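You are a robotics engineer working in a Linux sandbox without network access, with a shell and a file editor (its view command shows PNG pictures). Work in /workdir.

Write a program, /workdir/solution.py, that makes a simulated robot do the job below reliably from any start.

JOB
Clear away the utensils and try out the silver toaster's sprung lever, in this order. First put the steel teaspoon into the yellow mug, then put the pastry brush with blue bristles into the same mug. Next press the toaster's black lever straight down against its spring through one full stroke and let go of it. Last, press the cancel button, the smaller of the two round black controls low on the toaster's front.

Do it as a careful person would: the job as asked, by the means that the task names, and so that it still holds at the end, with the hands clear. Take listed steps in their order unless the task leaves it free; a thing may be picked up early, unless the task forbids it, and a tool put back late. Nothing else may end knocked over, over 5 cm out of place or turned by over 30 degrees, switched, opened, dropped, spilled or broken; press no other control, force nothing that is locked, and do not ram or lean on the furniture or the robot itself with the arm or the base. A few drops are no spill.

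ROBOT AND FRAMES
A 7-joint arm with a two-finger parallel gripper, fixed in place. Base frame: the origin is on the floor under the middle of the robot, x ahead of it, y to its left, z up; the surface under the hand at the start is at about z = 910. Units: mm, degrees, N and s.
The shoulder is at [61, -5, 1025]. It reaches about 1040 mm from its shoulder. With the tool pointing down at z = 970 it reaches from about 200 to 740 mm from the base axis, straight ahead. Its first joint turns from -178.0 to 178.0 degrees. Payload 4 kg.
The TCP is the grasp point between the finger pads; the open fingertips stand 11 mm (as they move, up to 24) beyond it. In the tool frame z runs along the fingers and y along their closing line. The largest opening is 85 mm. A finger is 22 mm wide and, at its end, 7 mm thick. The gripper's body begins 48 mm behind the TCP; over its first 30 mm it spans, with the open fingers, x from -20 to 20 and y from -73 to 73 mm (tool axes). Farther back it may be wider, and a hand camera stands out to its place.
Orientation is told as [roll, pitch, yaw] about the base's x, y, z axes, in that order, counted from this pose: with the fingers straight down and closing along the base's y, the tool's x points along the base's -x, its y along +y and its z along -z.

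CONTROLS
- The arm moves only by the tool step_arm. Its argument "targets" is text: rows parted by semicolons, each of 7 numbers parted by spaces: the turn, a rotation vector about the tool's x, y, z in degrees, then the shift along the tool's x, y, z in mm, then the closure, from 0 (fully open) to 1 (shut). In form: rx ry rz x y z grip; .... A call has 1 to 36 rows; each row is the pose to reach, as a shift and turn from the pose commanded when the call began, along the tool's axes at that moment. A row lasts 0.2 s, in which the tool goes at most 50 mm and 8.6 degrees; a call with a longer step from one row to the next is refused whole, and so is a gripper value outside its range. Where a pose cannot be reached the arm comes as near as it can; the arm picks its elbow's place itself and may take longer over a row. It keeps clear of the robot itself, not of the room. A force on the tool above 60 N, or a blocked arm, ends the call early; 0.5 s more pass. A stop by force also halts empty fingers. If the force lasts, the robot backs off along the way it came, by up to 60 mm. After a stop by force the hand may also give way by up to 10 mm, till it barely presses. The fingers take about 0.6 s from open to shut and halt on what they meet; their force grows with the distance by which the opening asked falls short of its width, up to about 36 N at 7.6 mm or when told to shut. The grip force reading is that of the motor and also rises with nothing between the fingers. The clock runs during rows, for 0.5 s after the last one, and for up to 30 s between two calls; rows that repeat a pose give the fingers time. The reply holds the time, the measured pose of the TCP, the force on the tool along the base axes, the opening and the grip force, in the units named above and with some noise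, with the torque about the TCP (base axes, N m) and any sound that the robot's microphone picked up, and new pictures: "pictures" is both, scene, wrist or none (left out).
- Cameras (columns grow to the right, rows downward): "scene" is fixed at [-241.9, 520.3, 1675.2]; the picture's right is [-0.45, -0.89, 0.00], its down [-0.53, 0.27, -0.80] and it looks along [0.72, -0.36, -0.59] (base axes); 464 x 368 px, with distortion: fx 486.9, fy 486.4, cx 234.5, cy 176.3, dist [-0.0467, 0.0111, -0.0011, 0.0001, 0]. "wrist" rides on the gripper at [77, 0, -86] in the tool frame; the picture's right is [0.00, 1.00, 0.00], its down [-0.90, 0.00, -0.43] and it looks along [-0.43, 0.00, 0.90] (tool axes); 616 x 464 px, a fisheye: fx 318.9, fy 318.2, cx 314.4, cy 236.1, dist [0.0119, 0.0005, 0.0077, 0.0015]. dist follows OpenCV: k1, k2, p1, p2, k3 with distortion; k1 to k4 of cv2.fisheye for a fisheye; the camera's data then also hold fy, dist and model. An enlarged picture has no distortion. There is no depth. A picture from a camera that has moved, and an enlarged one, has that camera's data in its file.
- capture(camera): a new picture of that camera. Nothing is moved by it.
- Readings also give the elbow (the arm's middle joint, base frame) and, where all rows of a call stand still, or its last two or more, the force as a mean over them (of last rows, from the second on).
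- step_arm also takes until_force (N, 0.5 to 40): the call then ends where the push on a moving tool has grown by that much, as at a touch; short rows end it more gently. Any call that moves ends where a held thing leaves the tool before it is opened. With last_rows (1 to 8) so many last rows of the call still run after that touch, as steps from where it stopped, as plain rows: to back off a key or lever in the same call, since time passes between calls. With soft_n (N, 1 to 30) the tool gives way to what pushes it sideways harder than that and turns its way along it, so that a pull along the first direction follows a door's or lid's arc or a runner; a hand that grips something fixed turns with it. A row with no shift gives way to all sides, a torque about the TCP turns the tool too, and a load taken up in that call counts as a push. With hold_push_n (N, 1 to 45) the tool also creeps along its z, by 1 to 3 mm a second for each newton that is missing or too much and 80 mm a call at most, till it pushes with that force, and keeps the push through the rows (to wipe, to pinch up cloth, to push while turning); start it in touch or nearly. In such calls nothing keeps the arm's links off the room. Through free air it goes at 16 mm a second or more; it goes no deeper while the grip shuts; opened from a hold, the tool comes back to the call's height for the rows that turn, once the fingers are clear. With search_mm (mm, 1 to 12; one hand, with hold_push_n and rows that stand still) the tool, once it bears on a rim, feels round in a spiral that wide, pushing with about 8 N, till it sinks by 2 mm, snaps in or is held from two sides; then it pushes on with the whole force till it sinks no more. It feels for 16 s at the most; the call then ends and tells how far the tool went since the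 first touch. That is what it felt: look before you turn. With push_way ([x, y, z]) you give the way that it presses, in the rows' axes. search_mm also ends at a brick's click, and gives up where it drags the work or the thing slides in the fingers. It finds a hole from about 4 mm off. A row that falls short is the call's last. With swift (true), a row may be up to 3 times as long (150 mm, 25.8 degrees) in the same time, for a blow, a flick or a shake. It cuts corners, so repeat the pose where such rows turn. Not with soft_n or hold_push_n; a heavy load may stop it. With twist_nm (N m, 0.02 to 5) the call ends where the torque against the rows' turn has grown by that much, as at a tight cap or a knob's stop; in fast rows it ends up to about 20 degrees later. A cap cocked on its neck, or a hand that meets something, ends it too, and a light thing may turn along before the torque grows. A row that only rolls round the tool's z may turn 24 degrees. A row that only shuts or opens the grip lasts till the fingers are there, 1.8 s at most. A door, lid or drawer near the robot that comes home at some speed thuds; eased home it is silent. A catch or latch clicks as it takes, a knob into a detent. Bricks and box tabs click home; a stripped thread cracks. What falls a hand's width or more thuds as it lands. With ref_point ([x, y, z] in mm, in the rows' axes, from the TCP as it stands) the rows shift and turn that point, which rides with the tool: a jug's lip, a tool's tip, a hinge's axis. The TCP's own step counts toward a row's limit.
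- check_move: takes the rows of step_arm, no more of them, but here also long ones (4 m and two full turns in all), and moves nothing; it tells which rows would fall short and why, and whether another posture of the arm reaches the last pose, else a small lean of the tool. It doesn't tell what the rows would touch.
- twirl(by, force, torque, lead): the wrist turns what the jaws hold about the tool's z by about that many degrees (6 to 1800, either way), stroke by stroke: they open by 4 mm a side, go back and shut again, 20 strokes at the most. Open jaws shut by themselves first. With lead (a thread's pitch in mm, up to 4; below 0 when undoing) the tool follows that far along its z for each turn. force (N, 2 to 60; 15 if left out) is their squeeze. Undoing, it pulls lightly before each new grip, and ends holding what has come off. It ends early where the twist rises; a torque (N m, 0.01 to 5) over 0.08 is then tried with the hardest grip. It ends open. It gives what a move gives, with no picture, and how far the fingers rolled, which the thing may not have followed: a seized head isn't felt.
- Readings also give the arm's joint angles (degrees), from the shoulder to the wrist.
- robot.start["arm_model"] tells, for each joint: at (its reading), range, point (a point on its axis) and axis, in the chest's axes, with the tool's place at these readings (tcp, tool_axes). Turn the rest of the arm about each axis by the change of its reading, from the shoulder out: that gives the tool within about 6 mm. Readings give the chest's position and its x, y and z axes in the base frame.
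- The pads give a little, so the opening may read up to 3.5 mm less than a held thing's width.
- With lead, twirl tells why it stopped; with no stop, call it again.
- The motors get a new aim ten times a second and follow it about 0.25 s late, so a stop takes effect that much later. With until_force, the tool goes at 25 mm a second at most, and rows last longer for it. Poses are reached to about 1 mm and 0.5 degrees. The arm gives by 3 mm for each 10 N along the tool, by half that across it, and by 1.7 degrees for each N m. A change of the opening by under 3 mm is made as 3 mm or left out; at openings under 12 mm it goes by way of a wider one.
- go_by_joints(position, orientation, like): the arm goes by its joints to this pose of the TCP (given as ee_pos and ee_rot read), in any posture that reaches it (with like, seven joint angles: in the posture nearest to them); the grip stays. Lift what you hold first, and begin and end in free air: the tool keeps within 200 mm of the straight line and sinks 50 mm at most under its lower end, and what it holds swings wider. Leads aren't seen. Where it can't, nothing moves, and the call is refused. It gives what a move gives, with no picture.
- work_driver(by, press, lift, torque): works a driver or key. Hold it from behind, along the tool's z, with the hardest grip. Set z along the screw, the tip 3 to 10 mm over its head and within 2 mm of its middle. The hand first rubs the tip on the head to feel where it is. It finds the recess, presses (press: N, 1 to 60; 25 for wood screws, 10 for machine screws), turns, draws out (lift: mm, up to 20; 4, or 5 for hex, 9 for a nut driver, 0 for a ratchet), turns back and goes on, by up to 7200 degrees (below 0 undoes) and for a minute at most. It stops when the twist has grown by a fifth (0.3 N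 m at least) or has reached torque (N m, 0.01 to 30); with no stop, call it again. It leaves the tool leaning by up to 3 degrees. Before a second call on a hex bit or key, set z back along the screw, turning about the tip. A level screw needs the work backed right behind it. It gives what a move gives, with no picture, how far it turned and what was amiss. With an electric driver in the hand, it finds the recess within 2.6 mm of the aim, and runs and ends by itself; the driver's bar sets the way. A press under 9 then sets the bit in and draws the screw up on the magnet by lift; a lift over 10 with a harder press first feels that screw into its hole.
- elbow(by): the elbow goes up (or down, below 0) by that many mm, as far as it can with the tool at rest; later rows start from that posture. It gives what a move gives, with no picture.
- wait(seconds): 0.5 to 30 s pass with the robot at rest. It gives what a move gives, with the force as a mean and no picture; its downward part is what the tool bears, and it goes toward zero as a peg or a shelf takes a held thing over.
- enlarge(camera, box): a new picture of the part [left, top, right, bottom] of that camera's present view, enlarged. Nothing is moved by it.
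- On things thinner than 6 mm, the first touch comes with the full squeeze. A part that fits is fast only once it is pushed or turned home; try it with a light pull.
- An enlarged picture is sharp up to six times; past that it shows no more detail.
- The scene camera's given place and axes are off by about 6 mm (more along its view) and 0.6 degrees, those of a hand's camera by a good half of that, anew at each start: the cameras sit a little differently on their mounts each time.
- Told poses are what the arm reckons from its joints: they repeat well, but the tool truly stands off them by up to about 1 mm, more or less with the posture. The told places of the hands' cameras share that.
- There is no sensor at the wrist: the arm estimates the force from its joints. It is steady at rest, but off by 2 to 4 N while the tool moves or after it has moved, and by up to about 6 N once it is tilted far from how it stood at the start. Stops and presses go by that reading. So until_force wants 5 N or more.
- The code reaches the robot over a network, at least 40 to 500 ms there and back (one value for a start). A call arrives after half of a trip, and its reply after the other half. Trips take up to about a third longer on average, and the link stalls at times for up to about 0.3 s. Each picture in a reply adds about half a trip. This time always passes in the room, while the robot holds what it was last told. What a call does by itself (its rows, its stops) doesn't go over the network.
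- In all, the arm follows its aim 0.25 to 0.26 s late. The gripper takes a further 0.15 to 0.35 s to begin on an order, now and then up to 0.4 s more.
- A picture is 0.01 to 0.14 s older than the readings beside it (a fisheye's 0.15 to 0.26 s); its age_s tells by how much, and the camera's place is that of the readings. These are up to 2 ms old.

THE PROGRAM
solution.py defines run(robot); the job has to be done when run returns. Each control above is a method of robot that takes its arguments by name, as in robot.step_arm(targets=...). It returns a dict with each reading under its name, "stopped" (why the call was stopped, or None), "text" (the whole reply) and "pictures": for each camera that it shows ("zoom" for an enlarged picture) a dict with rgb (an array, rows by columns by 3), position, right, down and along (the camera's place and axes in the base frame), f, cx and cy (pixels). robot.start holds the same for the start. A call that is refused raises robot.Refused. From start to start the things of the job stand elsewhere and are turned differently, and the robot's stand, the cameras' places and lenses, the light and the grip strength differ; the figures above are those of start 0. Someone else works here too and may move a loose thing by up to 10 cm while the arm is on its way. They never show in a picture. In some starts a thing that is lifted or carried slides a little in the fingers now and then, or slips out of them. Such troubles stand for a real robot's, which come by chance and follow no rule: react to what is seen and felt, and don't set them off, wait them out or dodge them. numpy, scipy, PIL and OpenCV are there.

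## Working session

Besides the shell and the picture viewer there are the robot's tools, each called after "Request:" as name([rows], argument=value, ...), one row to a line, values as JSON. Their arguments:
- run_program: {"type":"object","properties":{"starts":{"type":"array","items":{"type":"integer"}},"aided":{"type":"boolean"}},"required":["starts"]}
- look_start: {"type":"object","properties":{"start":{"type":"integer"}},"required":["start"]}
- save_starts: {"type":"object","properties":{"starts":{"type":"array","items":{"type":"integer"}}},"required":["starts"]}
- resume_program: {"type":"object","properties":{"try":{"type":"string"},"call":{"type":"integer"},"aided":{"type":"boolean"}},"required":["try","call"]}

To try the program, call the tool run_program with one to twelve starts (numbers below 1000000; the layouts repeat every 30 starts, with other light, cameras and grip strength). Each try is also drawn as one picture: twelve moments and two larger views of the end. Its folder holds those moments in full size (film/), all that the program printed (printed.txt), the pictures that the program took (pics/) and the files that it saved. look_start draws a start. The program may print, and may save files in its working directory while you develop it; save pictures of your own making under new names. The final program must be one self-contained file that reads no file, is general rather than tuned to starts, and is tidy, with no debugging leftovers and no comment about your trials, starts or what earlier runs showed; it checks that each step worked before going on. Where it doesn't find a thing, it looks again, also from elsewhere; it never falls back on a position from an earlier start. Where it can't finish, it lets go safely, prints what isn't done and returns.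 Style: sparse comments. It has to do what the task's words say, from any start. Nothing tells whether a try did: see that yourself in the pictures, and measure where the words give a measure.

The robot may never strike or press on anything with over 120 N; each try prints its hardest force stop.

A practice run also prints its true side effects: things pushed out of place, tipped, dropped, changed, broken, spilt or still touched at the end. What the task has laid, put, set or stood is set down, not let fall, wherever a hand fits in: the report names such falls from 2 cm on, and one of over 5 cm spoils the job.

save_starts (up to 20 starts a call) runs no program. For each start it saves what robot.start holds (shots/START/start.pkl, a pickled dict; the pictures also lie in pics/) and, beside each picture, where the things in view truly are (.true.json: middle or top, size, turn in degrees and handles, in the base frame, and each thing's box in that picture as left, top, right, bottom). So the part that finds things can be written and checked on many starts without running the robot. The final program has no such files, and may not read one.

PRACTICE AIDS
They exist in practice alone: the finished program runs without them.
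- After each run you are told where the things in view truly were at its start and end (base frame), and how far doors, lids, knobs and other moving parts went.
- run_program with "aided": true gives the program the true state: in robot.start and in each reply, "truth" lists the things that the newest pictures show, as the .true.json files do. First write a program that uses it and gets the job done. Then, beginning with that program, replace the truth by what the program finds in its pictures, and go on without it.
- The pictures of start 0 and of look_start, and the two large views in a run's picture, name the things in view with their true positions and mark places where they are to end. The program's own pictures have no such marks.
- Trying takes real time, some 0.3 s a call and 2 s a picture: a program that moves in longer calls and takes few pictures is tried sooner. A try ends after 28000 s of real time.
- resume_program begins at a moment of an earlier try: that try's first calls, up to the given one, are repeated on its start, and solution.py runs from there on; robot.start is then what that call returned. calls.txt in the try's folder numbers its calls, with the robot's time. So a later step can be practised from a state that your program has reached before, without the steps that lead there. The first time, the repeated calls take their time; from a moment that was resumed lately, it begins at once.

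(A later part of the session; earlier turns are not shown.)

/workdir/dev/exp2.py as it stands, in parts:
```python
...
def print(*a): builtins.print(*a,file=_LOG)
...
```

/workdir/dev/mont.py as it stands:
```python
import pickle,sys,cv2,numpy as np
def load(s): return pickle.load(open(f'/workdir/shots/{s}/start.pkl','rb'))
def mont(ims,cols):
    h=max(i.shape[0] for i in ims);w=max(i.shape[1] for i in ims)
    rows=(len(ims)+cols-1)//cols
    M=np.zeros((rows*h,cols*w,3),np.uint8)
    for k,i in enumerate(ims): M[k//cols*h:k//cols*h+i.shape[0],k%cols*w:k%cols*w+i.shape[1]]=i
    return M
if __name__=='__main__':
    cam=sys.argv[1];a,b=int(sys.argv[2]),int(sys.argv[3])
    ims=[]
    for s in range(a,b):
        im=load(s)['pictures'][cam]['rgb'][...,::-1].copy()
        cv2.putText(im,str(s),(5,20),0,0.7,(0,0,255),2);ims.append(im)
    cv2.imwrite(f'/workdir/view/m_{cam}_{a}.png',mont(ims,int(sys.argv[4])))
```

Request:
run_program(starts=[0,7,8,10,11,12,16,17,20,25], aided=true)

```text
start 0: the program ran to its end; ended at 251 s after 112 calls; force stops 0; side effects: none; picture: runs/012_start0/film.png
truly, at the start (base frame, mm): teaspoon middle [446.0, 427.0, 917.0], turned 135.0 degrees; mug middle [339.0, -28.0, 957.0], turned -1.0 degrees; pastry brush middle [570.0, 250.0, 1105.0], turned 0.0 degrees; toaster lever middle [571.0, 250.0, 1036.0], slid to -0.0 (shut 0.0, open 76.0); toaster cancel button middle [465.0, 280.0, 948.0], slid to -0.0 (shut 0.0, open 2.0); kettle lid middle [608.0, -236.0, 1125.0], turned to -0.0 degrees (shut 0.0, open 82.0); kettle middle [612.0, -263.0, 1024.0], turned -80.0 degrees; kettle switch middle [521.0, -304.0, 948.0], turned to 0.0 degrees (shut 0.0, open 14.0); kettle base middle [607.0,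 -232.0, 921.0], turned -80.0 degrees; toaster browning dial middle [462.0, 220.0, 948.0], turned to 100.0 degrees (shut 0.0, open 250.0)
truly, at the end (base frame, mm): teaspoon middle [336.0, 23.0, 917.0], turned 144.0 degrees; mug middle [339.0, -28.0, 957.0], turned -1.0 degrees; pastry brush middle [570.0, 250.0, 1105.0], turned 0.0 degrees; toaster lever middle [571.0, 250.0, 1036.0], slid to -0.0 (shut 0.0, open 76.0); toaster cancel button middle [465.0, 280.0, 948.0], slid to -0.0 (shut 0.0, open 2.0); toaster browning dial middle [462.0, 220.0, 948.0], turned to 100.0 degrees (shut 0.0, open 250.0); toaster middle [602.0, 250.0, 1005.0], turned -90.0 degrees; kettle lid middle [608.0, -236.0, 1125.0], turned to -0.0 degrees (shut 0.0, open 82.0); toaster plug middle [838.0, 70.0, 1080.0], turned -90.0 degrees; toaster cord middle [799.0, 126.0, 943.0]; kettle middle [612.0, -263.0, 1024.0], turned -80.0 degrees; kettle base middle [607.0, -232.0, 921.0], turned -80.0 degrees
truly, parts that move: toaster lever slides from 0 (shut) to 76 (open) mm: -0 at the start, -0 to -0 on the way, -0 at the end; toaster cancel button slides from 0 (shut) to 2 (open) mm: -0 at the start, -0 to -0 on the way, -0 at the end; kettle lid turns from 0 (shut) to 82 (open) degrees: -0 at the start, -0 to -0 on the way, -0 at the end; kettle switch turns from 0 (shut) to 14 (open) degrees: 0 at the start, 0 to 0 on the way, 0 at the end; toaster browning dial turns from 0 (shut) to 250 (open) degrees: 100 at the start, 100 to 100 on the way, 100 at the end
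Not done: put the teaspoon into the mug; put the pastry brush into the mug; press the toaster's lever; press the cancel button (there is no clear way for the hand).

start 7: the program ran to its end; ended at 370 s after 228 calls; force stops 0; side effects: none; picture: runs/012_start7/film.png
truly, at the start (base frame, mm): teaspoon middle [689.0, 478.0, 917.0], turned -22.0 degrees; mug middle [376.0, -136.0, 957.0], turned 154.0 degrees; pastry brush middle [620.0, 250.0, 1105.0], turned 0.0 degrees; toaster lever middle [621.0, 250.0, 1036.0], slid to -0.0 (shut 0.0, open 76.0); toaster cancel button middle [515.0, 280.0, 948.0], slid to -0.0 (shut 0.0, open 2.0); toaster browning dial middle [512.0, 220.0, 948.0], turned to 100.0 degrees (shut 0.0, open 250.0); toaster middle [652.0, 250.0, 1005.0], turned -90.0 degrees
truly, at the end (base frame, mm): teaspoon middle [691.0, 480.0, 917.0], turned -27.0 degrees; mug middle [376.0, -136.0, 957.0], turned 154.0 degrees; pastry brush middle [620.0, 250.0, 1105.0], turned 0.0 degrees; toaster lever middle [621.0, 250.0, 1036.0], slid to -0.0 (shut 0.0, open 76.0); toaster cancel button middle [515.0, 280.0, 948.0], slid to -0.0 (shut 0.0, open 2.0); toaster browning dial middle [512.0, 220.0, 948.0], turned to 100.0 degrees (shut 0.0, open 250.0); toaster middle [652.0, 250.0, 1005.0], turned -90.0 degrees
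truly, parts that move: toaster lever slides from 0 (shut) to 76 (open) mm: -0 at the start, -0 to -0 on the way, -0 at the end; toaster cancel button slides from 0 (shut) to 2 (open) mm: -0 at the start, -0 to -0 on the way, -0 at the end; toaster browning dial turns from 0 (shut) to 250 (open) degrees: 100 at the start, 100 to 100 on the way, 100 at the end; kettle lid turns from 0 (shut) to 82 (open) degrees: -0 at the start, -0 to -0 on the way, -0 at the end; kettle switch turns from 0 (shut) to 14 (open) degrees: 0 at the start, 0 to 0 on the way, 0 at the end
Not done: put the teaspoon into the mug; put the pastry brush into the mug; press the toaster's lever; press the cancel button (it did not work).

start 8: the program ran to its end; ended at 256 s after 126 calls; force stops 0; side effects: none; picture: runs/012_start8/film.png
truly, at the start (base frame, mm): teaspoon middle [340.0, 283.0, 917.0], turned -98.0 degrees; mug middle [383.0, -171.0, 957.0], turned -106.0 degrees; pastry brush middle [620.0, 300.0, 1105.0], turned 0.0 degrees; toaster lever middle [621.0, 300.0, 1036.0], slid to -0.0 (shut 0.0, open 76.0); toaster cancel button middle [515.0, 330.0, 948.0], slid to -0.0 (shut 0.0, open 2.0); kettle lid middle [658.0, -186.0, 1125.0], turned to -0.0 degrees (shut 0.0, open 82.0); kettle switch middle [571.0, -254.0, 948.0], turned to 0.0 degrees (shut 0.0, open 14.0); kettle middle [662.0, -213.0, 1024.0], turned -80.0 degrees; kettle base middle [657.0, -182.0, 921.0], turned -80.0 degrees
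truly, at the end (base frame, mm): teaspoon middle [396.0, -173.0, 979.0], turned 64.0 degrees; mug middle [383.0, -171.0, 957.0], turned -106.0 degrees; pastry brush middle [404.0, -177.0, 1010.0], turned 117.0 degrees; toaster lever middle [621.0, 300.0, 1036.0], slid to -0.0 (shut 0.0, open 76.0); toaster cancel button middle [515.0, 330.0, 948.0], slid to -0.0 (shut 0.0, open 2.0); toaster browning dial middle [512.0, 270.0, 948.0], turned to 100.0 degrees (shut 0.0, open 250.0); toaster middle [652.0, 300.0, 1005.0], turned -90.0 degrees
truly, parts that move: toaster lever slides from 0 (shut) to 76 (open) mm: -0 at the start, -0 to 75.7 on the way, -0 at the end; toaster cancel button slides from 0 (shut) to 2 (open) mm: -0 at the start, -0 to 1.9 on the way, -0 at the end; kettle lid turns from 0 (shut) to 82 (open) degrees: -0 at the start, -0 to -0 on the way, -0 at the end; kettle switch turns from 0 (shut) to 14 (open) degrees: 0 at the start, 0 to 0 on the way, 0 at the end; toaster browning dial turns from 0 (shut) to 250 (open) degrees: 100 at the start, 100 to 100 on the way, 100 at the end

start 10: the program ran to its end; ended at 337 s after 162 calls; force stops 0; side effects: none; picture: runs/012_start10/film.png
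truly, at the start (base frame, mm): teaspoon middle [430.0, 281.0, 917.0], turned 9.0 degrees; mug middle [338.0, -216.0, 957.0], turned -52.0 degrees; pastry brush middle [620.0, 250.0, 1105.0], turned 0.0 degrees; toaster lever middle [621.0, 250.0, 1036.0], slid to -0.0 (shut 0.0, open 76.0); toaster browning dial middle [512.0, 220.0, 948.0], turned to 100.0 degrees (shut 0.0, open 250.0); toaster middle [652.0, 250.0, 1005.0], turned -90.0 degrees
truly, at the end (base frame, mm): teaspoon middle [323.0, -232.0, 985.0], turned 52.0 degrees; mug middle [338.0, -216.0, 957.0], turned -52.0 degrees; pastry brush middle [325.0, -222.0, 1020.0], turned 88.0 degrees; toaster lever middle [621.0, 250.0, 1036.0], slid to -0.0 (shut 0.0, open 76.0); toaster cancel button middle [515.0, 280.0, 948.0], slid to -0.0 (shut 0.0, open 2.0); toaster browning dial middle [512.0, 220.0, 948.0], turned to 100.0 degrees (shut 0.0, open 250.0); toaster middle [652.0, 250.0, 1005.0], turned -90.0 degrees
truly, parts that move: toaster lever slides from 0 (shut) to 76 (open) mm: -0 at the start, -0 to 75.6 on the way, -0 at the end; toaster browning dial turns from 0 (shut) to 250 (open) degrees: 100 at the start, 100 to 100 on the way, 100 at the end; kettle lid turns from 0 (shut) to 82 (open) degrees: -0 at the start, -0 to -0 on the way, -0 at the end; kettle switch turns from 0 (shut) to 14 (open) degrees: 0 at the start, 0 to 0 on the way, 0 at the end; toaster cancel button slides from 0 (shut) to 2 (open) mm: -0 at the start, -0 to -0 on the way, -0 at the end

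start 11: the program ran to its end; ended at 23 s after 8 calls; force stops 0; side effects: none; picture: runs/012_start11/film.png
truly, at the start (base frame, mm): teaspoon middle [609.0, 565.0, 917.0], turned -9.0 degrees; mug middle [507.0, -49.0, 957.0], turned -75.0 degrees; pastry brush middle [620.0, 250.0, 1105.0], turned 0.0 degrees; toaster lever middle [621.0, 250.0, 1036.0], slid to -0.0 (shut 0.0, open 76.0); toaster cancel button middle [515.0, 280.0, 948.0], slid to -0.0 (shut 0.0, open 2.0); kettle lid middle [658.0, -236.0, 1125.0], turned to -0.0 degrees (shut 0.0, open 82.0); toaster browning dial middle [512.0, 220.0, 948.0], turned to 100.0 degrees (shut 0.0, open 250.0); kettle middle [662.0, -263.0, 1024.0], turned -80.0 degrees
truly, at the end (base frame, mm): teaspoon middle [609.0, 565.0, 917.0], turned -9.0 degrees; mug middle [507.0, -49.0, 957.0], turned -75.0 degrees; pastry brush middle [620.0, 250.0, 1105.0], turned 0.0 degrees; toaster lever middle [621.0, 250.0, 1036.0], slid to -0.0 (shut 0.0, open 76.0); toaster browning dial middle [512.0, 220.0, 948.0], turned to 100.0 degrees (shut 0.0, open 250.0); toaster middle [652.0, 250.0, 1005.0], turned -90.0 degrees
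truly, parts that move: toaster lever slides from 0 (shut) to 76 (open) mm: -0 at the start, -0 to -0 on the way, -0 at the end; toaster cancel button slides from 0 (shut) to 2 (open) mm: -0 at the start, -0 to -0 on the way, -0 at the end; kettle lid turns from 0 (shut) to 82 (open) degrees: -0 at the start, -0 to -0 on the way, -0 at the end; toaster browning dial turns from 0 (shut) to 250 (open) degrees: 100 at the start, 100 to 100 on the way, 100 at the end; kettle switch turns from 0 (shut) to 14 (open) degrees: 0 at the start, 0 to 0 on the way, 0 at the end
Not done: find the toaster and the mug; put the teaspoon into the mug; put the pastry brush into the mug; press the toaster's lever; press the cancel button (the arm fell short).

start 12: the program ran to its end; ended at 344 s after 187 calls; force stops 0; side effects: none; picture: runs/012_start12/film.png
truly, at the start (base frame, mm): teaspoon middle [430.0, 408.0, 917.0], turned -101.0 degrees; mug middle [498.0, -38.0, 957.0], turned 172.0 degrees; pastry brush middle [570.0, 200.0, 1105.0], turned 0.0 degrees; toaster lever middle [571.0, 200.0, 1036.0], slid to -0.0 (shut 0.0, open 76.0); toaster cancel button middle [465.0, 230.0, 948.0], slid to -0.0 (shut 0.0, open 2.0); kettle lid middle [608.0, -286.0, 1125.0], turned to -0.0 degrees (shut 0.0, open 82.0); kettle middle [612.0, -313.0, 1024.0], turned -80.0 degrees; toaster browning dial middle [462.0, 170.0, 948.0], turned to 100.0 degrees (shut 0.0, open 250.0); kettle switch middle [521.0, -354.0, 948.0], turned to 0.0 degrees (shut 0.0, open 14.0); kettle base middle [607.0, -282.0, 921.0], turned -80.0 degrees
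truly, at the end (base frame, mm): teaspoon middle [527.0, -19.0, 982.0], turned -116.0 degrees; mug middle [498.0, -38.0, 957.0], turned 172.0 degrees; pastry brush middle [530.0, -17.0, 1011.0], turned -117.0 degrees; toaster lever middle [571.0, 200.0, 1036.0], slid to -0.0 (shut 0.0, open 76.0); toaster cancel button middle [465.0, 230.0, 948.0], slid to -0.0 (shut 0.0, open 2.0); toaster browning dial middle [462.0, 170.0, 948.0], turned to 100.0 degrees (shut 0.0, open 250.0); toaster middle [602.0, 200.0, 1005.0], turned -90.0 degrees
truly, parts that move: toaster lever slides from 0 (shut) to 76 (open) mm: -0 at the start, -0 to 75.6 on the way, -0 at the end; toaster cancel button slides from 0 (shut) to 2 (open) mm: -0 at the start, -0 to 1.9 on the way, -0 at the end; kettle lid turns from 0 (shut) to 82 (open) degrees: -0 at the start, -0 to -0 on the way, -0 at the end; toaster browning dial turns from 0 (shut) to 250 (open) degrees: 100 at the start, 100 to 100 on the way, 100 at the end; kettle switch turns from 0 (shut) to 14 (open) degrees: 0 at the start, 0 to 0 on the way, 0 at the end

start 16: the program ran to its end; ended at 339 s after 158 calls; force stops 0; side effects: none; picture: runs/012_start16/film.png
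truly, at the start (base frame, mm): teaspoon middle [560.0, 374.0, 917.0], turned -113.0 degrees; mug middle [618.0, -16.0, 957.0], turned -60.0 degrees; pastry brush middle [570.0, 200.0, 1105.0], turned 0.0 degrees; toaster lever middle [571.0, 200.0, 1036.0], slid to -0.0 (shut 0.0, open 76.0); toaster cancel button middle [465.0, 230.0, 948.0], slid to -0.0 (shut 0.0, open 2.0); kettle lid middle [608.0, -286.0, 1125.0], turned to -0.0 degrees (shut 0.0, open 82.0); kettle middle [612.0, -313.0, 1024.0], turned -80.0 degrees; kettle switch middle [521.0, -354.0, 948.0], turned to 0.0 degrees (shut 0.0, open 14.0); toaster browning dial middle [462.0, 170.0, 948.0], turned to 100.0 degrees (shut 0.0, open 250.0); kettle base middle [607.0, -282.0, 921.0], turned -80.0 degrees
truly, at the end (base frame, mm): teaspoon middle [627.0, 18.0, 984.0], turned -93.0 degrees; mug middle [618.0, -16.0, 957.0], turned -60.0 degrees; pastry brush middle [623.0, 16.0, 1015.0], turned -134.0 degrees; toaster lever middle [571.0, 200.0, 1036.0], slid to -0.0 (shut 0.0, open 76.0); toaster cancel button middle [465.0, 230.0, 948.0], slid to -0.0 (shut 0.0, open 2.0); toaster browning dial middle [462.0, 170.0, 948.0], turned to 100.0 degrees (shut 0.0, open 250.0); toaster middle [602.0, 200.0, 1005.0], turned -90.0 degrees
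truly, parts that move: toaster lever slides from 0 (shut) to 76 (open) mm: -0 at the start, -0 to 75.6 on the way, -0 at the end; toaster cancel button slides from 0 (shut) to 2 (open) mm: -0 at the start, -0 to 1.8 on the way, -0 at the end; kettle lid turns from 0 (shut) to 82 (open) degrees: -0 at the start, -0 to -0 on the way, -0 at the end; kettle switch turns from 0 (shut) to 14 (open) degrees: 0 at the start, 0 to 0 on the way, 0 at the end; toaster browning dial turns from 0 (shut) to 250 (open) degrees: 100 at the start, 100 to 100 on the way, 100 at the end

start 17: the program ran to its end; ended at 351 s after 182 calls; force stops 0; side effects: none; picture: runs/012_start17/film.png
truly, at the start (base frame, mm): teaspoon middle [568.0, 467.0, 917.0], turned 122.0 degrees; mug middle [427.0, 203.0, 957.0], turned 27.0 degrees; pastry brush middle [620.0, 250.0, 1105.0], turned 0.0 degrees; toaster lever middle [621.0, 250.0, 1036.0], slid to -0.0 (shut 0.0, open 76.0); toaster cancel button middle [515.0, 280.0, 948.0], slid to -0.0 (shut 0.0, open 2.0); kettle lid middle [658.0, -236.0, 1125.0], turned to -0.0 degrees (shut 0.0, open 82.0); kettle middle [662.0, -263.0, 1024.0], turned -80.0 degrees; toaster browning dial middle [512.0, 220.0, 948.0], turned to 100.0 degrees (shut 0.0, open 250.0)
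truly, at the end (base frame, mm): teaspoon middle [430.0, 194.0, 978.0], turned -127.0 degrees; mug middle [427.0, 203.0, 957.0], turned 27.0 degrees; pastry brush middle [437.0, 179.0, 1009.0], turned 154.0 degrees; toaster lever middle [621.0, 250.0, 1036.0], slid to -0.0 (shut 0.0, open 76.0); toaster cancel button middle [515.0, 280.0, 948.0], slid to -0.0 (shut 0.0, open 2.0); toaster browning dial middle [512.0, 220.0, 948.0], turned to 100.0 degrees (shut 0.0, open 250.0); toaster middle [652.0, 250.0, 1005.0], turned -90.0 degrees
truly, parts that move: toaster lever slides from 0 (shut) to 76 (open) mm: -0 at the start, -0 to 75.6 on the way, -0 at the end; toaster cancel button slides from 0 (shut) to 2 (open) mm: -0 at the start, -0 to 2 on the way, -0 at the end; kettle lid turns from 0 (shut) to 82 (open) degrees: -0 at the start, -0 to -0 on the way, -0 at the end; toaster browning dial turns from 0 (shut) to 250 (open) degrees: 100 at the start, 100 to 100 on the way, 100 at the end; kettle switch turns from 0 (shut) to 14 (open) degrees: 0 at the start, 0 to 0 on the way, 0 at the end

start 20: the program ran to its end; ended at 23 s after 9 calls; force stops 0; side effects: none; picture: runs/012_start20/film.png
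truly, at the start (base frame, mm): teaspoon middle [311.0, 157.0, 917.0], turned 88.0 degrees; mug middle [436.0, -224.0, 957.0], turned 179.0 degrees; pastry brush middle [620.0, 250.0, 1105.0], turned 0.0 degrees; toaster lever middle [621.0, 250.0, 1036.0], slid to -0.0 (shut 0.0, open 76.0); toaster browning dial middle [512.0, 220.0, 948.0], turned to 100.0 degrees (shut 0.0, open 250.0)
truly, at the end (base frame, mm): teaspoon middle [311.0, 157.0, 917.0], turned 88.0 degrees; mug middle [436.0, -224.0, 957.0], turned 179.0 degrees; pastry brush middle [620.0, 250.0, 1105.0], turned 0.0 degrees; toaster lever middle [621.0, 250.0, 1036.0], slid to -0.0 (shut 0.0, open 76.0); toaster browning dial middle [512.0, 220.0, 948.0], turned to 100.0 degrees (shut 0.0, open 250.0); toaster middle [652.0, 250.0, 1005.0], turned -90.0 degrees
truly, parts that move: toaster lever slides from 0 (shut) to 76 (open) mm: -0 at the start, -0 to -0 on the way, -0 at the end; toaster browning dial turns from 0 (shut) to 250 (open) degrees: 100 at the start, 100 to 100 on the way, 100 at the end; kettle lid turns from 0 (shut) to 82 (open) degrees: -0 at the start, -0 to -0 on the way, -0 at the end; kettle switch turns from 0 (shut) to 14 (open) degrees: 0 at the start, 0 to 0 on the way, 0 at the end
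Not done: find the toaster and the mug; put the teaspoon into the mug; put the pastry brush into the mug; press the toaster's lever; press the cancel button (the arm fell short).

start 25: the program ran to its end; ended at 338 s after 165 calls; force stops 0; side effects: none; picture: runs/012_start25/film.png
truly, at the start (base frame, mm): teaspoon middle [361.0, 194.0, 917.0], turned -143.0 degrees; mug middle [370.0, -26.0, 957.0], turned 162.0 degrees; pastry brush middle [570.0, 200.0, 1105.0], turned 0.0 degrees; toaster lever middle [571.0, 200.0, 1036.0], slid to -0.0 (shut 0.0, open 76.0); toaster cancel button middle [465.0, 230.0, 948.0], slid to -0.0 (shut 0.0, open 2.0); kettle lid middle [608.0, -286.0, 1125.0], turned to -0.0 degrees (shut 0.0, open 82.0); toaster browning dial middle [462.0, 170.0, 948.0], turned to 100.0 degrees (shut 0.0, open 250.0); kettle middle [612.0, -313.0, 1024.0], turned -80.0 degrees; kettle switch middle [521.0, -354.0, 948.0], turned to 0.0 degrees (shut 0.0, open 14.0); toaster middle [602.0, 200.0, 1005.0], turned -90.0 degrees; kettle base middle [607.0, -282.0, 921.0], turned -80.0 degrees
truly, at the end (base frame, mm): teaspoon middle [401.0, -10.0, 983.0], turned -120.0 degrees; mug middle [370.0, -26.0, 957.0], turned 162.0 degrees; pastry brush middle [405.0, -9.0, 1012.0], turned -126.0 degrees; toaster lever middle [571.0, 200.0, 1036.0], slid to -0.0 (shut 0.0, open 76.0); toaster cancel button middle [465.0, 230.0, 948.0], slid to -0.0 (shut 0.0, open 2.0); toaster browning dial middle [462.0, 170.0, 948.0], turned to 100.0 degrees (shut 0.0, open 250.0); toaster middle [602.0, 200.0, 1005.0], turned -90.0 degrees
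truly, parts that move: toaster lever slides from 0 (shut) to 76 (open) mm: -0 at the start, -0 to 75.6 on the way, -0 at the end; toaster cancel button slides from 0 (shut) to 2 (open) mm: -0 at the start, -0 to 1.9 on the way, -0 at the end; kettle lid turns from 0 (shut) to 82 (open) degrees: -0 at the start, -0 to -0 on the way, -0 at the end; toaster browning dial turns from 0 (shut) to 250 (open) degrees: 100 at the start, 100 to 100 on the way, 100 at the end; kettle switch turns from 0 (shut) to 14 (open) degrees: 0 at the start, 0 to 0 on the way, 0 at the end
```

```bash
cd /workdir && cat runs/012_start11/log.txt | cut -c1-150; cat runs/012_start11/calls.txt | tr '\n' ';'; echo; echo 0; tail -n +16 runs/012_start0/log.txt | grep -v -E "find_(mug|held)|open_to [1-9]" | cut -c1-175 | head -24; echo 7;  grep -E "reach|open_to 0|feel 5" runs/012_start7/log.txt | cut -c1-150 | head -14; echo 10; sed -n '/press_cancel/,$p' runs/012_start10/log.txt | cut -c1-170 | head -8
```

```text
> survey 
  look 0 survey t=10.7
  look 1 survey t=14.9
  look 2 survey t=19.1
  survey raised Interrupted the arm fell short
> withdraw 
1 4.3 s step_arm;2 9.4 s step_arm;3 10.7 s step_arm;4 13.6 s step_arm;5 14.9 s step_arm;6 17.8 s step_arm;7 19.1 s step_arm;8 22.5 s step_arm;
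0
> pick_up teaspoon
  reach  -> Plan(2.6 Grip(h112 t2 b0 o-7)) t=54.4 [482.8, 400.8, 1025.5] [495, 2, 0] F=[-1, -1, -1] w=32.3 q=[41, 40, -4, 53, 1, 88, 91]   [0.6s]
  look 8 pick_up t=57.8 tea=[446.0, 427.0, 917.0],135.0,0 mug=[339.0, -28.0, 957.0],-1.0,0 pas=[570.0, 250.0, 1105.0],0.0,0
  find_lying teaspoon -> Lie([396.5, 476.5, 915.0] yaw 135.0 z 0.00)  [0.0s]
  look 9 pick_up t=60.9 tea=[446.0, 427.0, 917.0],135.0,0 mug=[339.0, -28.0, 957.0],-1.0,0 pas=[570.0, 250.0, 1105.0],0.0,0
  find_lying teaspoon -> Lie([396.5, 476.5, 915.0] yaw 135.0 z 0.00)  [0.0s]
  feel 6 3.0 -> False t=63.8 [481.6, 401.7, 939.2] [495, 2, 0] F=[1, 2, 1] w=42.4 q=[40, 42, -5, 65, 1, 73, 91]   [0.0s]
  feel 5 1.0 -> True t=67.0 [480.8, 402.1, 932.8] [495, 2, 0] F=[0, 3, 0] w=42.4 q=[40, 42, -5, 65, 2, 73, 91]  stopped in row 12: the force on the tool changed b [0.0s]
  open_to 0 -> None t=69.7 [481.4, 402.0, 934.8] [495, 2, 0] F=[0, 1, 3] w=8.8 q=[40, 42, -5, 65, 2, 73, 91]   [0.0s]
  look 10 pick_up t=72.8 held c=[41.0, -0.0, 19.0] h=[22.0, 0.0, 19.0] tilt=5 z=[951.0, 968.0] mug=[339.0, -28.0, 957.0],-1.0,0 pas=[570.0, 250.0, 1105.0],0.0,0
> put_in_mug 
  reach  -> Plan(2.7 (110, -25)) t=81.8 [323.1, -37.5, 1101.8] [470, -25, 0] F=[0, 2, -2] w=8.8 q=[35, -11, 11, 111, 28, 82, 81]   [0.7s]
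  look 11 put_in_mug t=83.0 held c=[41.0, -0.0, 19.0] h=[22.0, -0.0, 19.0] tilt=28 z=[1028.0, 1106.0] mug=[339.0, -28.0, 957.0],-1.0,0 pas=[570.0, 250.0, 1105.0],0.0,0
  look 12 put_in_mug t=87.4 held c=[41.0, -1.0, 18.0] h=[22.0, -0.0, 19.0] tilt=74 z=[1033.0, 1172.0] mug=[339.0, -28.0, 957.0],-1.0,0 pas=[570.0, 250.0, 1105.0],0.0,0
  feel 6 5.0 -> False t=91.4 [323.4, -36.5, 1103.7] [470, -72, 0] F=[-1, 1, 1] w=8.8 q=[47, 12, -10, 127, 52, 99, 31]   [0.0s]
  feel 6 4.0 -> True t=92.8 [324.0, -38.1, 1090.1] [470, -71, 0] F=[-2, 0, 0] w=0.0 q=[46, 13, -10, 128, 51, 97, 29]  stopped in row 4: the held thing left the tool; th [0.0s]
  look 13 put_in_mug t=94.0 held c=[75.0, 6.0, 74.0] h=[76.0, 3.0, 92.0] tilt=20 z=[964.0, 1026.0] mug=[339.0, -28.0, 957.0],-1.0,0 pas=[570.0, 250.0, 1105.0],0.0,0
  put_in_mug raised Interrupted the utensil slipped out
> recover 
> stands_in_mug teaspoon
  look 14 stands_in_mug t=100.8 tea=[345.0, -78.0, 995.0],99.0,20 mug=[339.0, -28.0, 957.0],-1.0,0 pas=[570.0, 250.0, 1105.0],0.0,0
  reach  -> Plan(0.3 None) t=110.1 [240.1, -20.9, 1150.9] [355, 25, 0] F=[-1, 2, -2] w=32.0 q=[1, -37, 2, 114, 3, 78, -4]   [0.6s]
  look 15 look_at t=111.4 tea=[345.0, -78.0, 995.0],99.0,20 mug=[339.0, -28.0, 957.0],-1.0,0 pas=[570.0, 250.0, 1105.0],0.0,0
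  find_standing teaspoon -> None  [0.0s]
7
  reach  -> Plan(2.2 Grip(h112 t25 b7 o-13)) t=47.4 [639.7, 479.5, 1029.3] [-22, 25, 7] F=[3, -1, 3] w=32.0 q=[47, 59, -4, 19, 24, 87, -71]   [0.5s]
  feel 5 1.0 -> True t=58.2 [639.6, 481.3, 937.8] [-22, 25, 7] F=[2, -3, 3] w=48.1 q=[47, 58, -3, 38, 25, 70, -78]  stopped in row 11: the force on th
  open_to 0 -> None t=60.2 [640.1, 481.4, 939.4] [-22, 25, 7] F=[3, -2, 4] w=0.0 q=[47, 58, -3, 38, 25, 70, -78]   [0.0s]
  reach  -> Plan(2.5 Grip(h124 t25 b7 o-13)) t=68.2 [629.0, 486.1, 1030.7] [-22, 25, 7] F=[1, -5, 1] w=31.7 q=[49, 58, -2, 20, 23, 87, -72]   [0.7s]
  feel 5 1.0 -> True t=79.2 [630.6, 489.0, 937.7] [-22, 25, 7] F=[1, -2, 4] w=48.1 q=[49, 58, -1, 38, 24, 71, -78]  stopped in row 13: the force on th
  open_to 0 -> None t=81.4 [631.4, 488.5, 939.0] [-22, 25, 7] F=[2, -2, 3] w=0.0 q=[49, 58, -1, 38, 24, 71, -78]   [0.0s]
  reach  -> Plan(2.7 Grip(h112 t33 b7 o-13)) t=89.1 [639.1, 485.3, 1030.3] [-22, 33, 7] F=[2, -2, 2] w=32.0 q=[52, 56, 3, 30, 27, 79, -76]   [0.6s]
  feel 5 1.0 -> True t=99.8 [638.5, 484.5, 937.5] [-24, 33, 7] F=[1, -2, 3] w=48.1 q=[53, 58, 5, 42, 28, 67, -85]  stopped in row 13: the force on the
  open_to 0 -> None t=101.8 [638.7, 484.8, 937.5] [-24, 33, 7] F=[1, -3, 3] w=0.0 q=[53, 58, 5, 42, 28, 68, -85]   [0.0s]
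  reach  -> Plan(2.8 Grip(h112 t25 b14 o-7)) t=110.0 [642.6, 486.7, 1031.6] [-24, 25, 14] F=[3, -4, 2] w=32.5 q=[48, 52, 0, 34, 21, 74, -77]   [0.6s]
  feel 5 1.0 -> True t=120.0 [644.1, 488.7, 940.7] [-27, 25, 14] F=[1, -2, 3] w=36.4 q=[49, 55, 2, 45, 22, 62, -85]  stopped in row 11: the force on t
  open_to 0 -> None t=121.8 [644.1, 488.7, 940.7] [-27, 25, 14] F=[1, -2, 2] w=0.0 q=[49, 55, 2, 45, 22, 62, -85]   [0.0s]
  reach  -> Plan(3.1 Grip(h124 t33 b7 o-13)) t=129.1 [629.5, 493.2, 1029.5] [-27, 33, 7] F=[2, -1, 3] w=32.0 q=[54, 60, 6, 19, 25, 87, -79]   [0.6s]
  feel 5 1.0 -> True t=139.9 [628.7, 493.2, 937.6] [-27, 33, 7] F=[2, -3, 2] w=48.1 q=[55, 60, 8, 38, 26, 71, -87]  stopped in row 12: the force on th
10
> press_cancel 
  reach  -> Plan(0.6 (0, -48)) t=316.0 [440.2, 279.4, 975.9] [-180, -48, 0] F=[2, 2, 1] w=0.0 q=[40, 19, -26, 124, 81, 50, 53]   [0.6s]
  look 44 press_cancel t=317.1 tea=[323.0, -232.0, 985.0],52.0,81 mug=[338.0, -216.0, 957.0],-52.0,0 pas=[325.0, -222.0, 1020.0],88.0,84 lever=75.4
  refine_toaster  -> ([652.0, 250.0, 0.0], 76.0)  [0.0s]
  feel 8 1.0 -> True t=323.3 [490.3, 280.5, 956.2] [-180, -48, 0] F=[-1, 3, 0] w=0.0 q=[36, 24, -23, 120, 88, 46, 53]  stopped in row 19: the force on the tool changed b 
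  reach  -> Plan(0.1 None) t=329.4 [457.7, 250.2, 1185.4] [-180, -28, 0] F=[1, 1, 1] w=0.0 q=[13, 8, -37, 81, 27, 75, 128]   [0.6s]
  look 45 inspect_toaster t=330.5 tea=[323.0, -232.0, 985.0],52.0,81 mug=[338.0, -216.0, 957.0],-52.0,0 pas=[325.0, -222.0, 1020.0],88.0,84
  refine_toaster  -> ([652.0, 250.0, 0.0], 0.0)  [0.0s]
```

```bash
cd /workdir && for s in 8 10 12 16 17 25; do echo "== $s"; grep -E "Grip\(|open_to 0 |held c|raised|refused|^> (search|set_down|recover)" runs/012_start$s/log.txt | sed -E 's/t=[0-9.]+ \[[^]]*\] \[[^]]*\] F=\[[^]]*\]//; s/q=.*//; s/(tea|mug|pas)=[^ ]* [^ ]* [^ ]*//g; s/\.0,/,/g; s/\.0\]/]/g; s/ z=.*//; s/ t=[0-9.]+//; s/open_to 0 -> None//; s/look [0-9]+ //; s/reach  -> //; s/  +/ /g' | tr '\n' ';' | sed 's/pick_up held/P/g; s/put_in_mug held/M/g'; echo; done
```

```text
== 8
 Plan(0.8 Grip(h112 t25 b0 o0)) w=31.9 ; Plan(0.8 Grip(h112 t25 b0 o0)) w=31.9 ; w=8.7 ; P c=[6, -0, 74] h=[-11, -1, 65] tilt=5; pick_up raised Interrupted the utensil slipped out;> recover ;> search teaspoon; Plan(0.8 Grip(h112 t25 b0 o0)) w=32.5 ; w=8.7 ; P c=[34, -0, 38] h=[17, 0, 29] tilt=1; M c=[33, -1, 40] h=[16, -0, 31] tilt=28; put_in_mug raised Interrupted stopped in row 12: the held thing left the tool; the commanded pose is now the m;> recover ; Plan(0.0 Grip(h132 t25 b0 o0)) w=42.0 ; w=16.8 ; P c=[20, 0, 34] h=[-15, -0, 18] tilt=0; M c=[21, 0, 35] h=[-15, -0, 19] tilt=25; M c=[21, 0, 34] h=[-14, 0, 19] tilt=81; M c=[21, -0, 33] h=[-14, -0, 20] tilt=74; w=0.0 ;
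== 10
 Plan(0.0 Grip(h112 t25 b0 o0)) w=31.7 ; Plan(0.0 Grip(h112 t25 b0 o0)) w=31.7 ; w=9.0 ; P c=[33, -0, 37] h=[15, -0, 28] tilt=1; M c=[33, -0, 37] h=[16, -0, 29] tilt=25; M c=[33, -0, 37] h=[16, -1, 29] tilt=81; M c=[33, -1, 36] h=[16, -1, 29] tilt=74; Plan(0.0 Grip(h132 t25 b0 o0)) w=41.6 ; w=16.6 ; P c=[21, 0, 34] h=[-15, 0, 19] tilt=2; M c=[18, -1, 39] h=[-15, -1, 18] tilt=33; M c=[17, 0, 38] h=[-15, 0, 18] tilt=89; M c=[18, 0, 38] h=[-15, 0, 18] tilt=86; M c=[18, -0, 38] h=[-15, -0, 18] tilt=32; M c=[17, 0, 39] h=[-15, 0, 17] tilt=90; M c=[18, -0, 38] h=[-15, -0, 18] tilt=86; M c=[18, -0, 38] h=[-15, -1, 18] tilt=33; M c=[16, -0, 40] h=[-16, -0, 18] tilt=92; M c=[16, -1, 39] h=[-15, 0, 18] tilt=88; M c=[16, -0, 39] h=[-16, -0, 18] tilt=34; M c=[17, -0, 39] h=[-16, -1, 18] tilt=90; M c=[17, -0, 39] h=[-16, 0, 18] tilt=88; M c=[17, -0, 39] h=[-15, -0, 17] tilt=34; M c=[15, -1, 40] h=[-17, -1, 17] tilt=93; M c=[16, -1, 39] h=[-17, -0, 17] tilt=88; M c=[15, -0, 39] h=[-17, -0, 18] tilt=35; M c=[15, -1, 39] h=[-16, 0, 18] tilt=91; M c=[16, -1, 40] h=[-17, 0, 17] tilt=85; w=0.0 ;
== 12
 Plan(2.1 Grip(h112 t2 b0 o0)) w=31.6 ; w=8.8 ; P c=[42, 1, 17] h=[23, 1, 18] tilt=5; reach raised Interrupted stopped in row 5: the held thing left the tool; the commanded pose is now the me; put_in_mug raised Interrupted stopped in row 5: the held thing left the tool; the commanded pose is now the me;> recover ;> search teaspoon; Plan(1.4 Grip(h112 t9 b0 o0)) w=31.6 ; w=0.0 ; Plan(1.7 Grip(h112 t2 b0 o0)) w=32.1 ; Plan(1.7 Grip(h112 t2 b0 o0)) w=32.1 ; w=9.2 ; P c=[42, -0, 19] h=[23, 0, 18] tilt=1; M c=[42, 0, 19] h=[23, -1, 18] tilt=2; M c=[42, -0, 19] h=[23, 1, 19] tilt=74; M c=[42, -0, 19] h=[23, -0, 19] tilt=67; Plan(0.0 Grip(h132 t25 b0 o0)) w=42.0 ; w=16.8 ; pick_up raised Interrupted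 stopped in row 4: the held thing left the tool; the commanded pose is now the me;> recover ;> search pastry brush; Plan(0.0 Grip(h132 t25 b0 o0)) w=42.0 ; w=16.8 ; P c=[21, -1, 34] h=[-15, -0, 19] tilt=0; reach raised Interrupted stopped in row 8: the held thing left the tool; the commanded pose is now the me; put_in_mug raised Interrupted stopped in row 8: the held thing left the tool; the commanded pose is now the me;> recover ;> search pastry brush; Plan(0.3 Grip(h132 t25 b0 o0)) w=42.0 ; w=16.4 ; P c=[21, 0, 33] h=[-14, -0, 18] tilt=0; M c=[19, 0, 35] h=[-14, -0, 17] tilt=30; M c=[20, 0, 36] h=[-14, 0, 18] tilt=85; M c=[20, 0, 36] h=[-14, 0, 17] tilt=79; w=0.0 ;
== 16
 check_move refused; Plan(5.4 Grip(h112 t2 b14 o-7)) w=31.6 ; w=0.0 ; Plan(4.6 Grip(h112 t2 b7 o-13)) w=32.0 ; w=0.0 ; Plan(5.6 Grip(h112 t17 b0 o0 F)) w=32.0 ; w=8.4 ; P c=[-43, -1, 8] h=[-25, -1, 13] tilt=10;> set_down ; Plan(0.0 Grip(h112 t25 b0 o0)) w=32.0 ; Plan(0.0 Grip(h112 t25 b0 o0)) w=32.0 ; w=2.4 ; P c=[33, -4, 40] h=[15, 0, 33] tilt=83; M c=[33, -3, 41] h=[15, 1, 34] tilt=90; M c=[34, -3, 41] h=[16, 1, 35] tilt=99; M c=[34, -2, 40] h=[15, 1, 34] tilt=99; Plan(0.0 Grip(h132 t25 b0 o0)) w=42.0 ; w=16.8 ; P c=[20, -0, 34] h=[-16, -1, 18] tilt=0; M c=[20, 1, 34] h=[-16, 0, 19] tilt=50; M c=[20, 1, 35] h=[-15, 0, 19] tilt=81; M c=[20, 1, 35] h=[-16, 0, 19] tilt=75; w=0.0 ;
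== 17
 Plan(3.7 Grip(h112 t2 b-7 o13)) w=32.0 ; w=0.0 ; Plan(4.3 Grip(h112 t9 b-7 o13)) w=32.3 ; w=0.0 ; Plan(4.3 Grip(h112 t17 b0 o13)) w=32.3 ; w=2.6 ; P c=[37, -3, 29] h=[19, -1, 25] tilt=92; M c=[37, -3, 29] h=[19, -1, 25] tilt=94; M c=[36, -3, 29] h=[18, -1, 25] tilt=100; M c=[36, -3, 30] h=[19, -0, 25] tilt=100; Plan(0.0 Grip(h132 t25 b0 o0)) w=41.9 ; w=16.6 ; pick_up raised Interrupted stopped in row 4: the held thing left the tool; the commanded pose is now the me;> recover ;> search pastry brush; Plan(0.0 Grip(h132 t25 b0 o0)) w=42.2 ; w=16.6 ; P c=[20, -0, 35] h=[-15, -0, 20] tilt=1; M c=[22, -0, 35] h=[-14, -0, 19] tilt=25; M c=[16, -0, 33] h=[-19, -1, 17] tilt=83; M c=[15, -1, 34] h=[-19, 0, 17] tilt=80; M c=[16, -0, 35] h=[-18, -1, 17] tilt=27; M c=[16, -0, 35] h=[-19, 0, 17] tilt=83; M c=[16, -0, 34] h=[-19, -1, 17] tilt=79; M c=[16, -0, 34] h=[-19, -0, 17] tilt=27; M c=[16, -1, 33] h=[-19, 0, 17] tilt=83; M c=[16, -0, 34] h=[-19, -1, 17] tilt=79; M c=[16, -0, 33] h=[-19, -1, 18] tilt=27; M c=[16, -0, 34] h=[-19, 0, 17] tilt=82; M c=[16, 0, 34] h=[-19, -0, 17] tilt=76; w=0.0 ;
== 25
 reach raised Interrupted the arm fell short; pick_up raised Interrupted the arm fell short;> recover ; Plan(6.5 Grip(h112 t2 b22 o0)) w=32.5 ; w=0.0 ; Plan(6.8 Grip(h112 t9 b22 o0)) w=31.9 ; w=0.0 ; Plan(7.1 Grip(h66 t17 b0 o0 F)) w=31.9 ; w=6.4 ; P c=[-0, -0, 20] h=[19, 1, 26] tilt=11;> set_down ; Plan(0.0 Grip(h112 t25 b0 o0)) w=31.9 ; Plan(0.3 Grip(h112 t25 b0 o0)) w=31.9 ; w=8.7 ; P c=[35, -0, 37] h=[17, -0, 30] tilt=2; M c=[34, -0, 38] h=[17, 0, 30] tilt=25; M c=[34, 0, 37] h=[17, 0, 30] tilt=81; M c=[33, 0, 36] h=[15, 0, 29] tilt=74; Plan(0.0 Grip(h132 t25 b0 o0)) w=41.5 ; w=16.5 ; P c=[21, 0, 34] h=[-15, -1, 18] tilt=0; M c=[20, -0, 35] h=[-16, -0, 19] tilt=25; M c=[18,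 -0, 36] h=[-16, 0, 18] tilt=85; M c=[19, 0, 36] h=[-16, -0, 18] tilt=78; w=0.0 ;
```

```bash
cd /workdir && cat > dev/vw.py <<'E'
import sys,cv2,glob,pickle,numpy as np
sys.path.insert(0,'/workdir/dev')
from mont import mont
_c={}
def views(run):
    if run not in _c:
        vs=pickle.load(open(f'/workdir/runs/{run}/views.pkl','rb'))
        for v in vs:
            p=v['reading']['pictures']['wrist']; p['rgb']=cv2.imdecode(p.pop('png'),1)
        _c.clear(); _c[run]=vs
    return _c[run]
def save(ims,cols,sc=1.0,f='a'):
    cv2.imwrite(f'/workdir/view/{f}.png',mont([cv2.resize(i,None,fx=sc,fy=sc,interpolation=cv2.INTER_AREA if sc<1 else cv2.INTER_CUBIC) for i in ims],cols))
if __name__=='__main__':
    ims=[]
    for a in sys.argv[3:]:
        run,idx=a.split(':')
        for i in idx.split(','):
            im=views(run)[int(i)]['reading']['pictures']['wrist']['rgb'][...,::-1].copy()
            cv2.putText(im,f'{run}:{i}',(30,20),0,.6,(0,0,255),1); ims.append(im)
    save(ims,int(sys.argv[1]),float(sys.argv[2]))
E
grep -n -E "look" runs/012_start17/log.txt | sed -n 13,19p | cut -c1-90; python dev/vw.py 3 1.0 012_start0:12,13,14,15 012_start17:14,15
```

```text
48:  look 12 pick_up t=94.0 tea=[565.0, 467.0, 917.0],126.0,18 mug=[427.0, 203.0, 957.0],2
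51:  look 13 pick_up t=96.5 tea=[565.0, 467.0, 917.0],126.0,18 mug=[427.0, 203.0, 957.0],2
57:  look 14 pick_up t=106.5 held c=[37.0, -3.0, 29.0] h=[19.0, -1.0, 25.0] tilt=92 z=[939
61:  look 15 put_in_mug t=113.7 held c=[37.0, -3.0, 29.0] h=[19.0, -1.0, 25.0] tilt=94 z=[
64:  look 16 put_in_mug t=117.8 held c=[36.0, -3.0, 29.0] h=[18.0, -1.0, 25.0] tilt=100 z=
70:  look 17 put_in_mug t=129.5 held c=[36.0, -3.0, 30.0] h=[19.0, -0.0, 25.0] tilt=100 z=
75:  look 18 stands_in_mug t=133.9 tea=[427.0, 182.0, 982.0],174.0,100 mug=[427.0, 203.0, 
```

View /workdir/view/a.png

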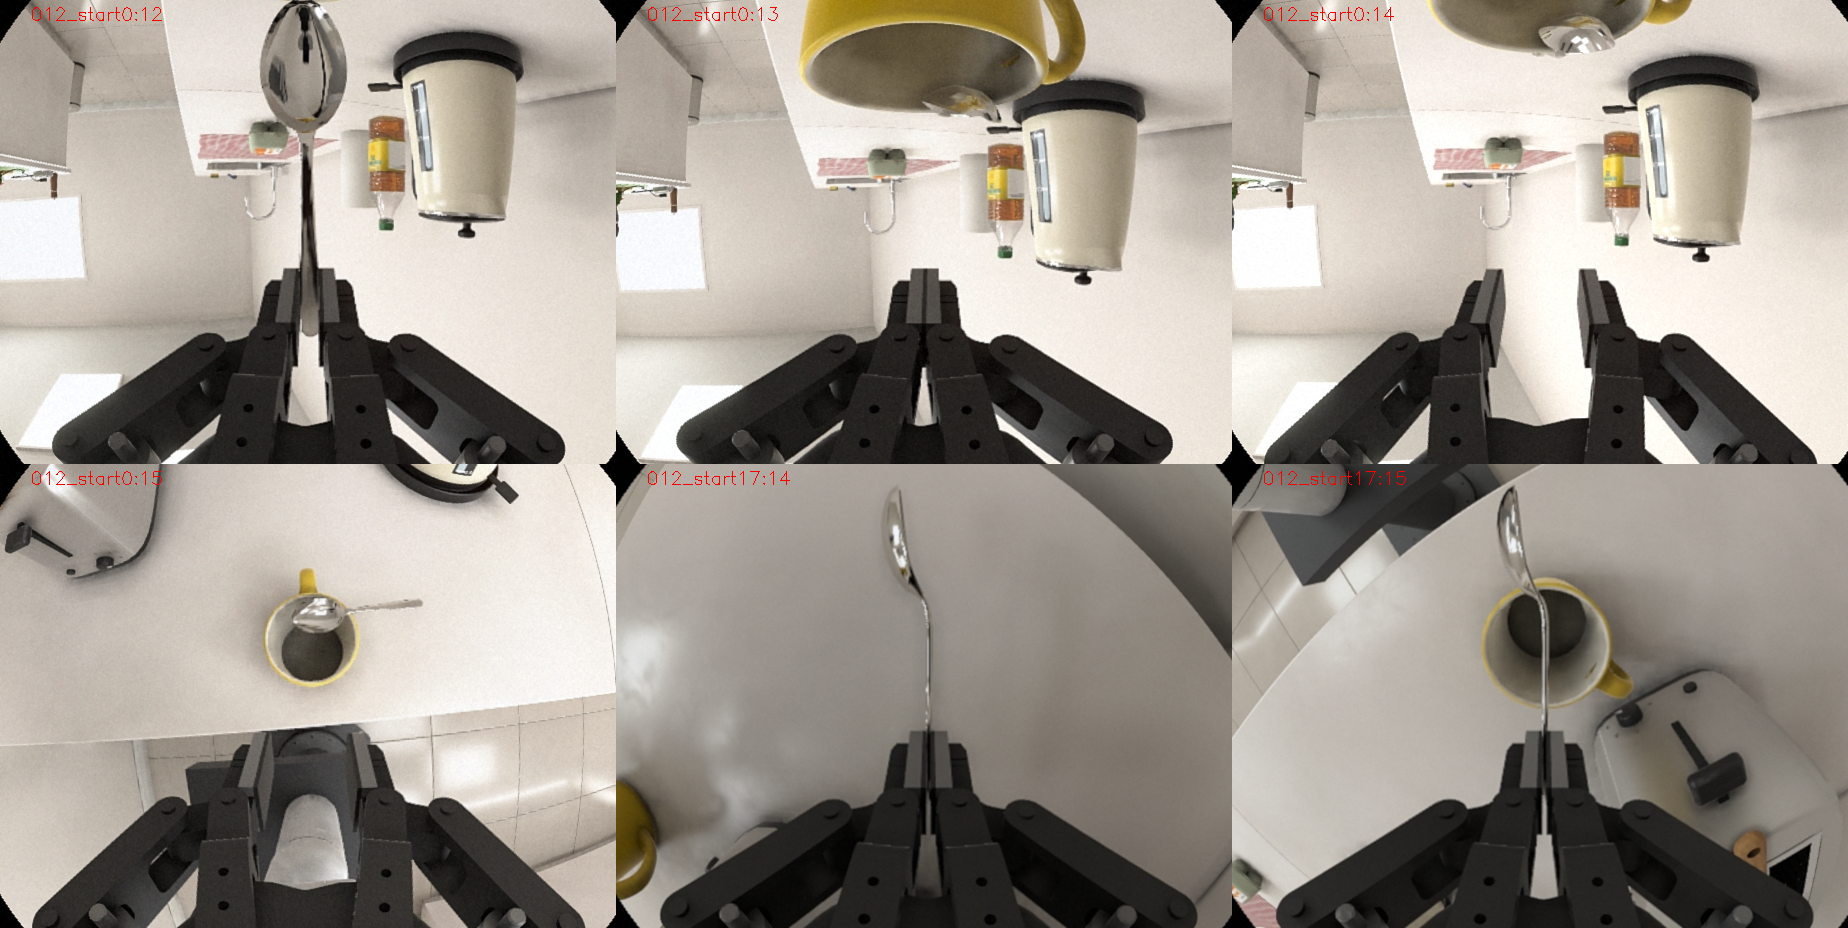

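```bash
cd /workdir && python - <<'E'
import sys; sys.path.insert(0,'dev')
from vw import *
for r in ('012_start11','012_start20'):
    for v in views(r): x=v['reading']; print(x['ee_pos'],x['ee_rot'],x['joint angles'])
E
cat > solution.py <<'E'
def run(robot):
    print(robot.start['text'][:420])
    r=robot.wait(seconds=1); print(r['text'][:120])
E
```

```text
[353.1, -408.4, 1248.1] [-0.2, 21.6, 125.0] [91.2, -15.0, 133.1, 60.3, 14.3, 87.5, -7.9]
[534.7, -169.2, 1249.2] [0.4, 22.1, 160.3] [120.5, -16.7, 122.4, 60.7, 19.7, 87.9, -10.9]
[548.8, 131.7, 1251.3] [-0.1, 22.3, -165.5] [151.7, -19.5, 113.1, 60.0, 25.0, 89.4, -14.6]
[350.0, -411.9, 1251.8] [0.3, 22.0, 124.8] [80.8, -20.3, 109.9, 60.0, 27.1, 90.5, -15.9]
[534.5, -173.5, 1250.7] [0.2, 22.4, 160.1] [113.6, -22.1, 104.2, 60.6, 30.5, 90.7, -17.7]
[547.7, 126.6, 1250.6] [-0.2, 21.7, -165.0] [148.2, -23.5, 101.8, 59.9, 32.2, 92.3, -18.4]
```

Request:
resume_program(try="012_start11", call=8)

```text
start 11: the program ran to its end; ended at 25 s after 1 calls; force stops 0; side effects: none; picture: runs/013_start11/film.png
truly, at the start (base frame, mm): teaspoon middle [609.0, 565.0, 917.0], turned -9.0 degrees; mug middle [507.0, -49.0, 957.0], turned -75.0 degrees; pastry brush middle [620.0, 250.0, 1105.0], turned 0.0 degrees; toaster lever middle [621.0, 250.0, 1036.0], slid to -0.0 (shut 0.0, open 76.0); toaster cancel button middle [515.0, 280.0, 948.0], slid to -0.0 (shut 0.0, open 2.0); kettle lid middle [658.0, -236.0, 1125.0], turned to -0.0 degrees (shut 0.0, open 82.0); toaster browning dial middle [512.0, 220.0, 948.0], turned to 100.0 degrees (shut 0.0, open 250.0); kettle middle [662.0, -263.0, 1024.0], turned -80.0 degrees
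truly, at the end (base frame, mm): teaspoon middle [609.0, 565.0, 917.0], turned -9.0 degrees; mug middle [507.0, -49.0, 957.0], turned -75.0 degrees; pastry brush middle [620.0, 250.0, 1105.0], turned 0.0 degrees; toaster lever middle [621.0, 250.0, 1036.0], slid to -0.0 (shut 0.0, open 76.0); toaster browning dial middle [512.0, 220.0, 948.0], turned to 100.0 degrees (shut 0.0, open 250.0); toaster middle [652.0, 250.0, 1005.0], turned -90.0 degrees
truly, parts that move: toaster lever slides from 0 (shut) to 76 (open) mm: -0 at the start, -0 to -0 on the way, -0 at the end; toaster cancel button slides from 0 (shut) to 2 (open) mm: -0 at the start, -0 to -0 on the way, -0 at the end; kettle lid turns from 0 (shut) to 82 (open) degrees: -0 at the start, -0 to -0 on the way, -0 at the end; toaster browning dial turns from 0 (shut) to 250 (open) degrees: 100 at the start, 100 to 100 on the way, 100 at the end; kettle switch turns from 0 (shut) to 14 (open) degrees: 0 at the start, 0 to 0 on the way, 0 at the end
t: 22.5
ee_pos: [411.0, 353.1, 1251.7]
ee_rot: [-0.3, 22.6, -134.5]
contact_force: [1.8, -0.5, -0.6]
torque: [0.1, -0.11, 0.01]
grip_width: 85.2
grip_force: 0.1
joint angles: [175.2, -28.6, 86.5, 62.1, 42.4, 95.5, -25.5]
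elbow: [256.0, -5.0, 1397.0]
out of reach, approached as far as the arm can: row 9 (row 9: joint 1 at its end (1 is at the shoulder); short by 23.0 mm and 3.0 degrees)
joints allow a turn about the t
t: 24.4
ee_pos: [411.0, 353.1, 1251.8]
ee_rot: [-0.3, 22.6, -134.5]
contact_force: [1.9, -0.5, -0.5]
mean force: [1.86,
```

```bash
cd /workdir && python dev/vw.py 4 0.75 012_start0:2,3 012_start7:2,3 012_start8:2,3 012_start10:2,3 012_start12:2,3 012_start16:2,3 012_start17:2,3 012_start25:2,3
```

```text
(no output)
```

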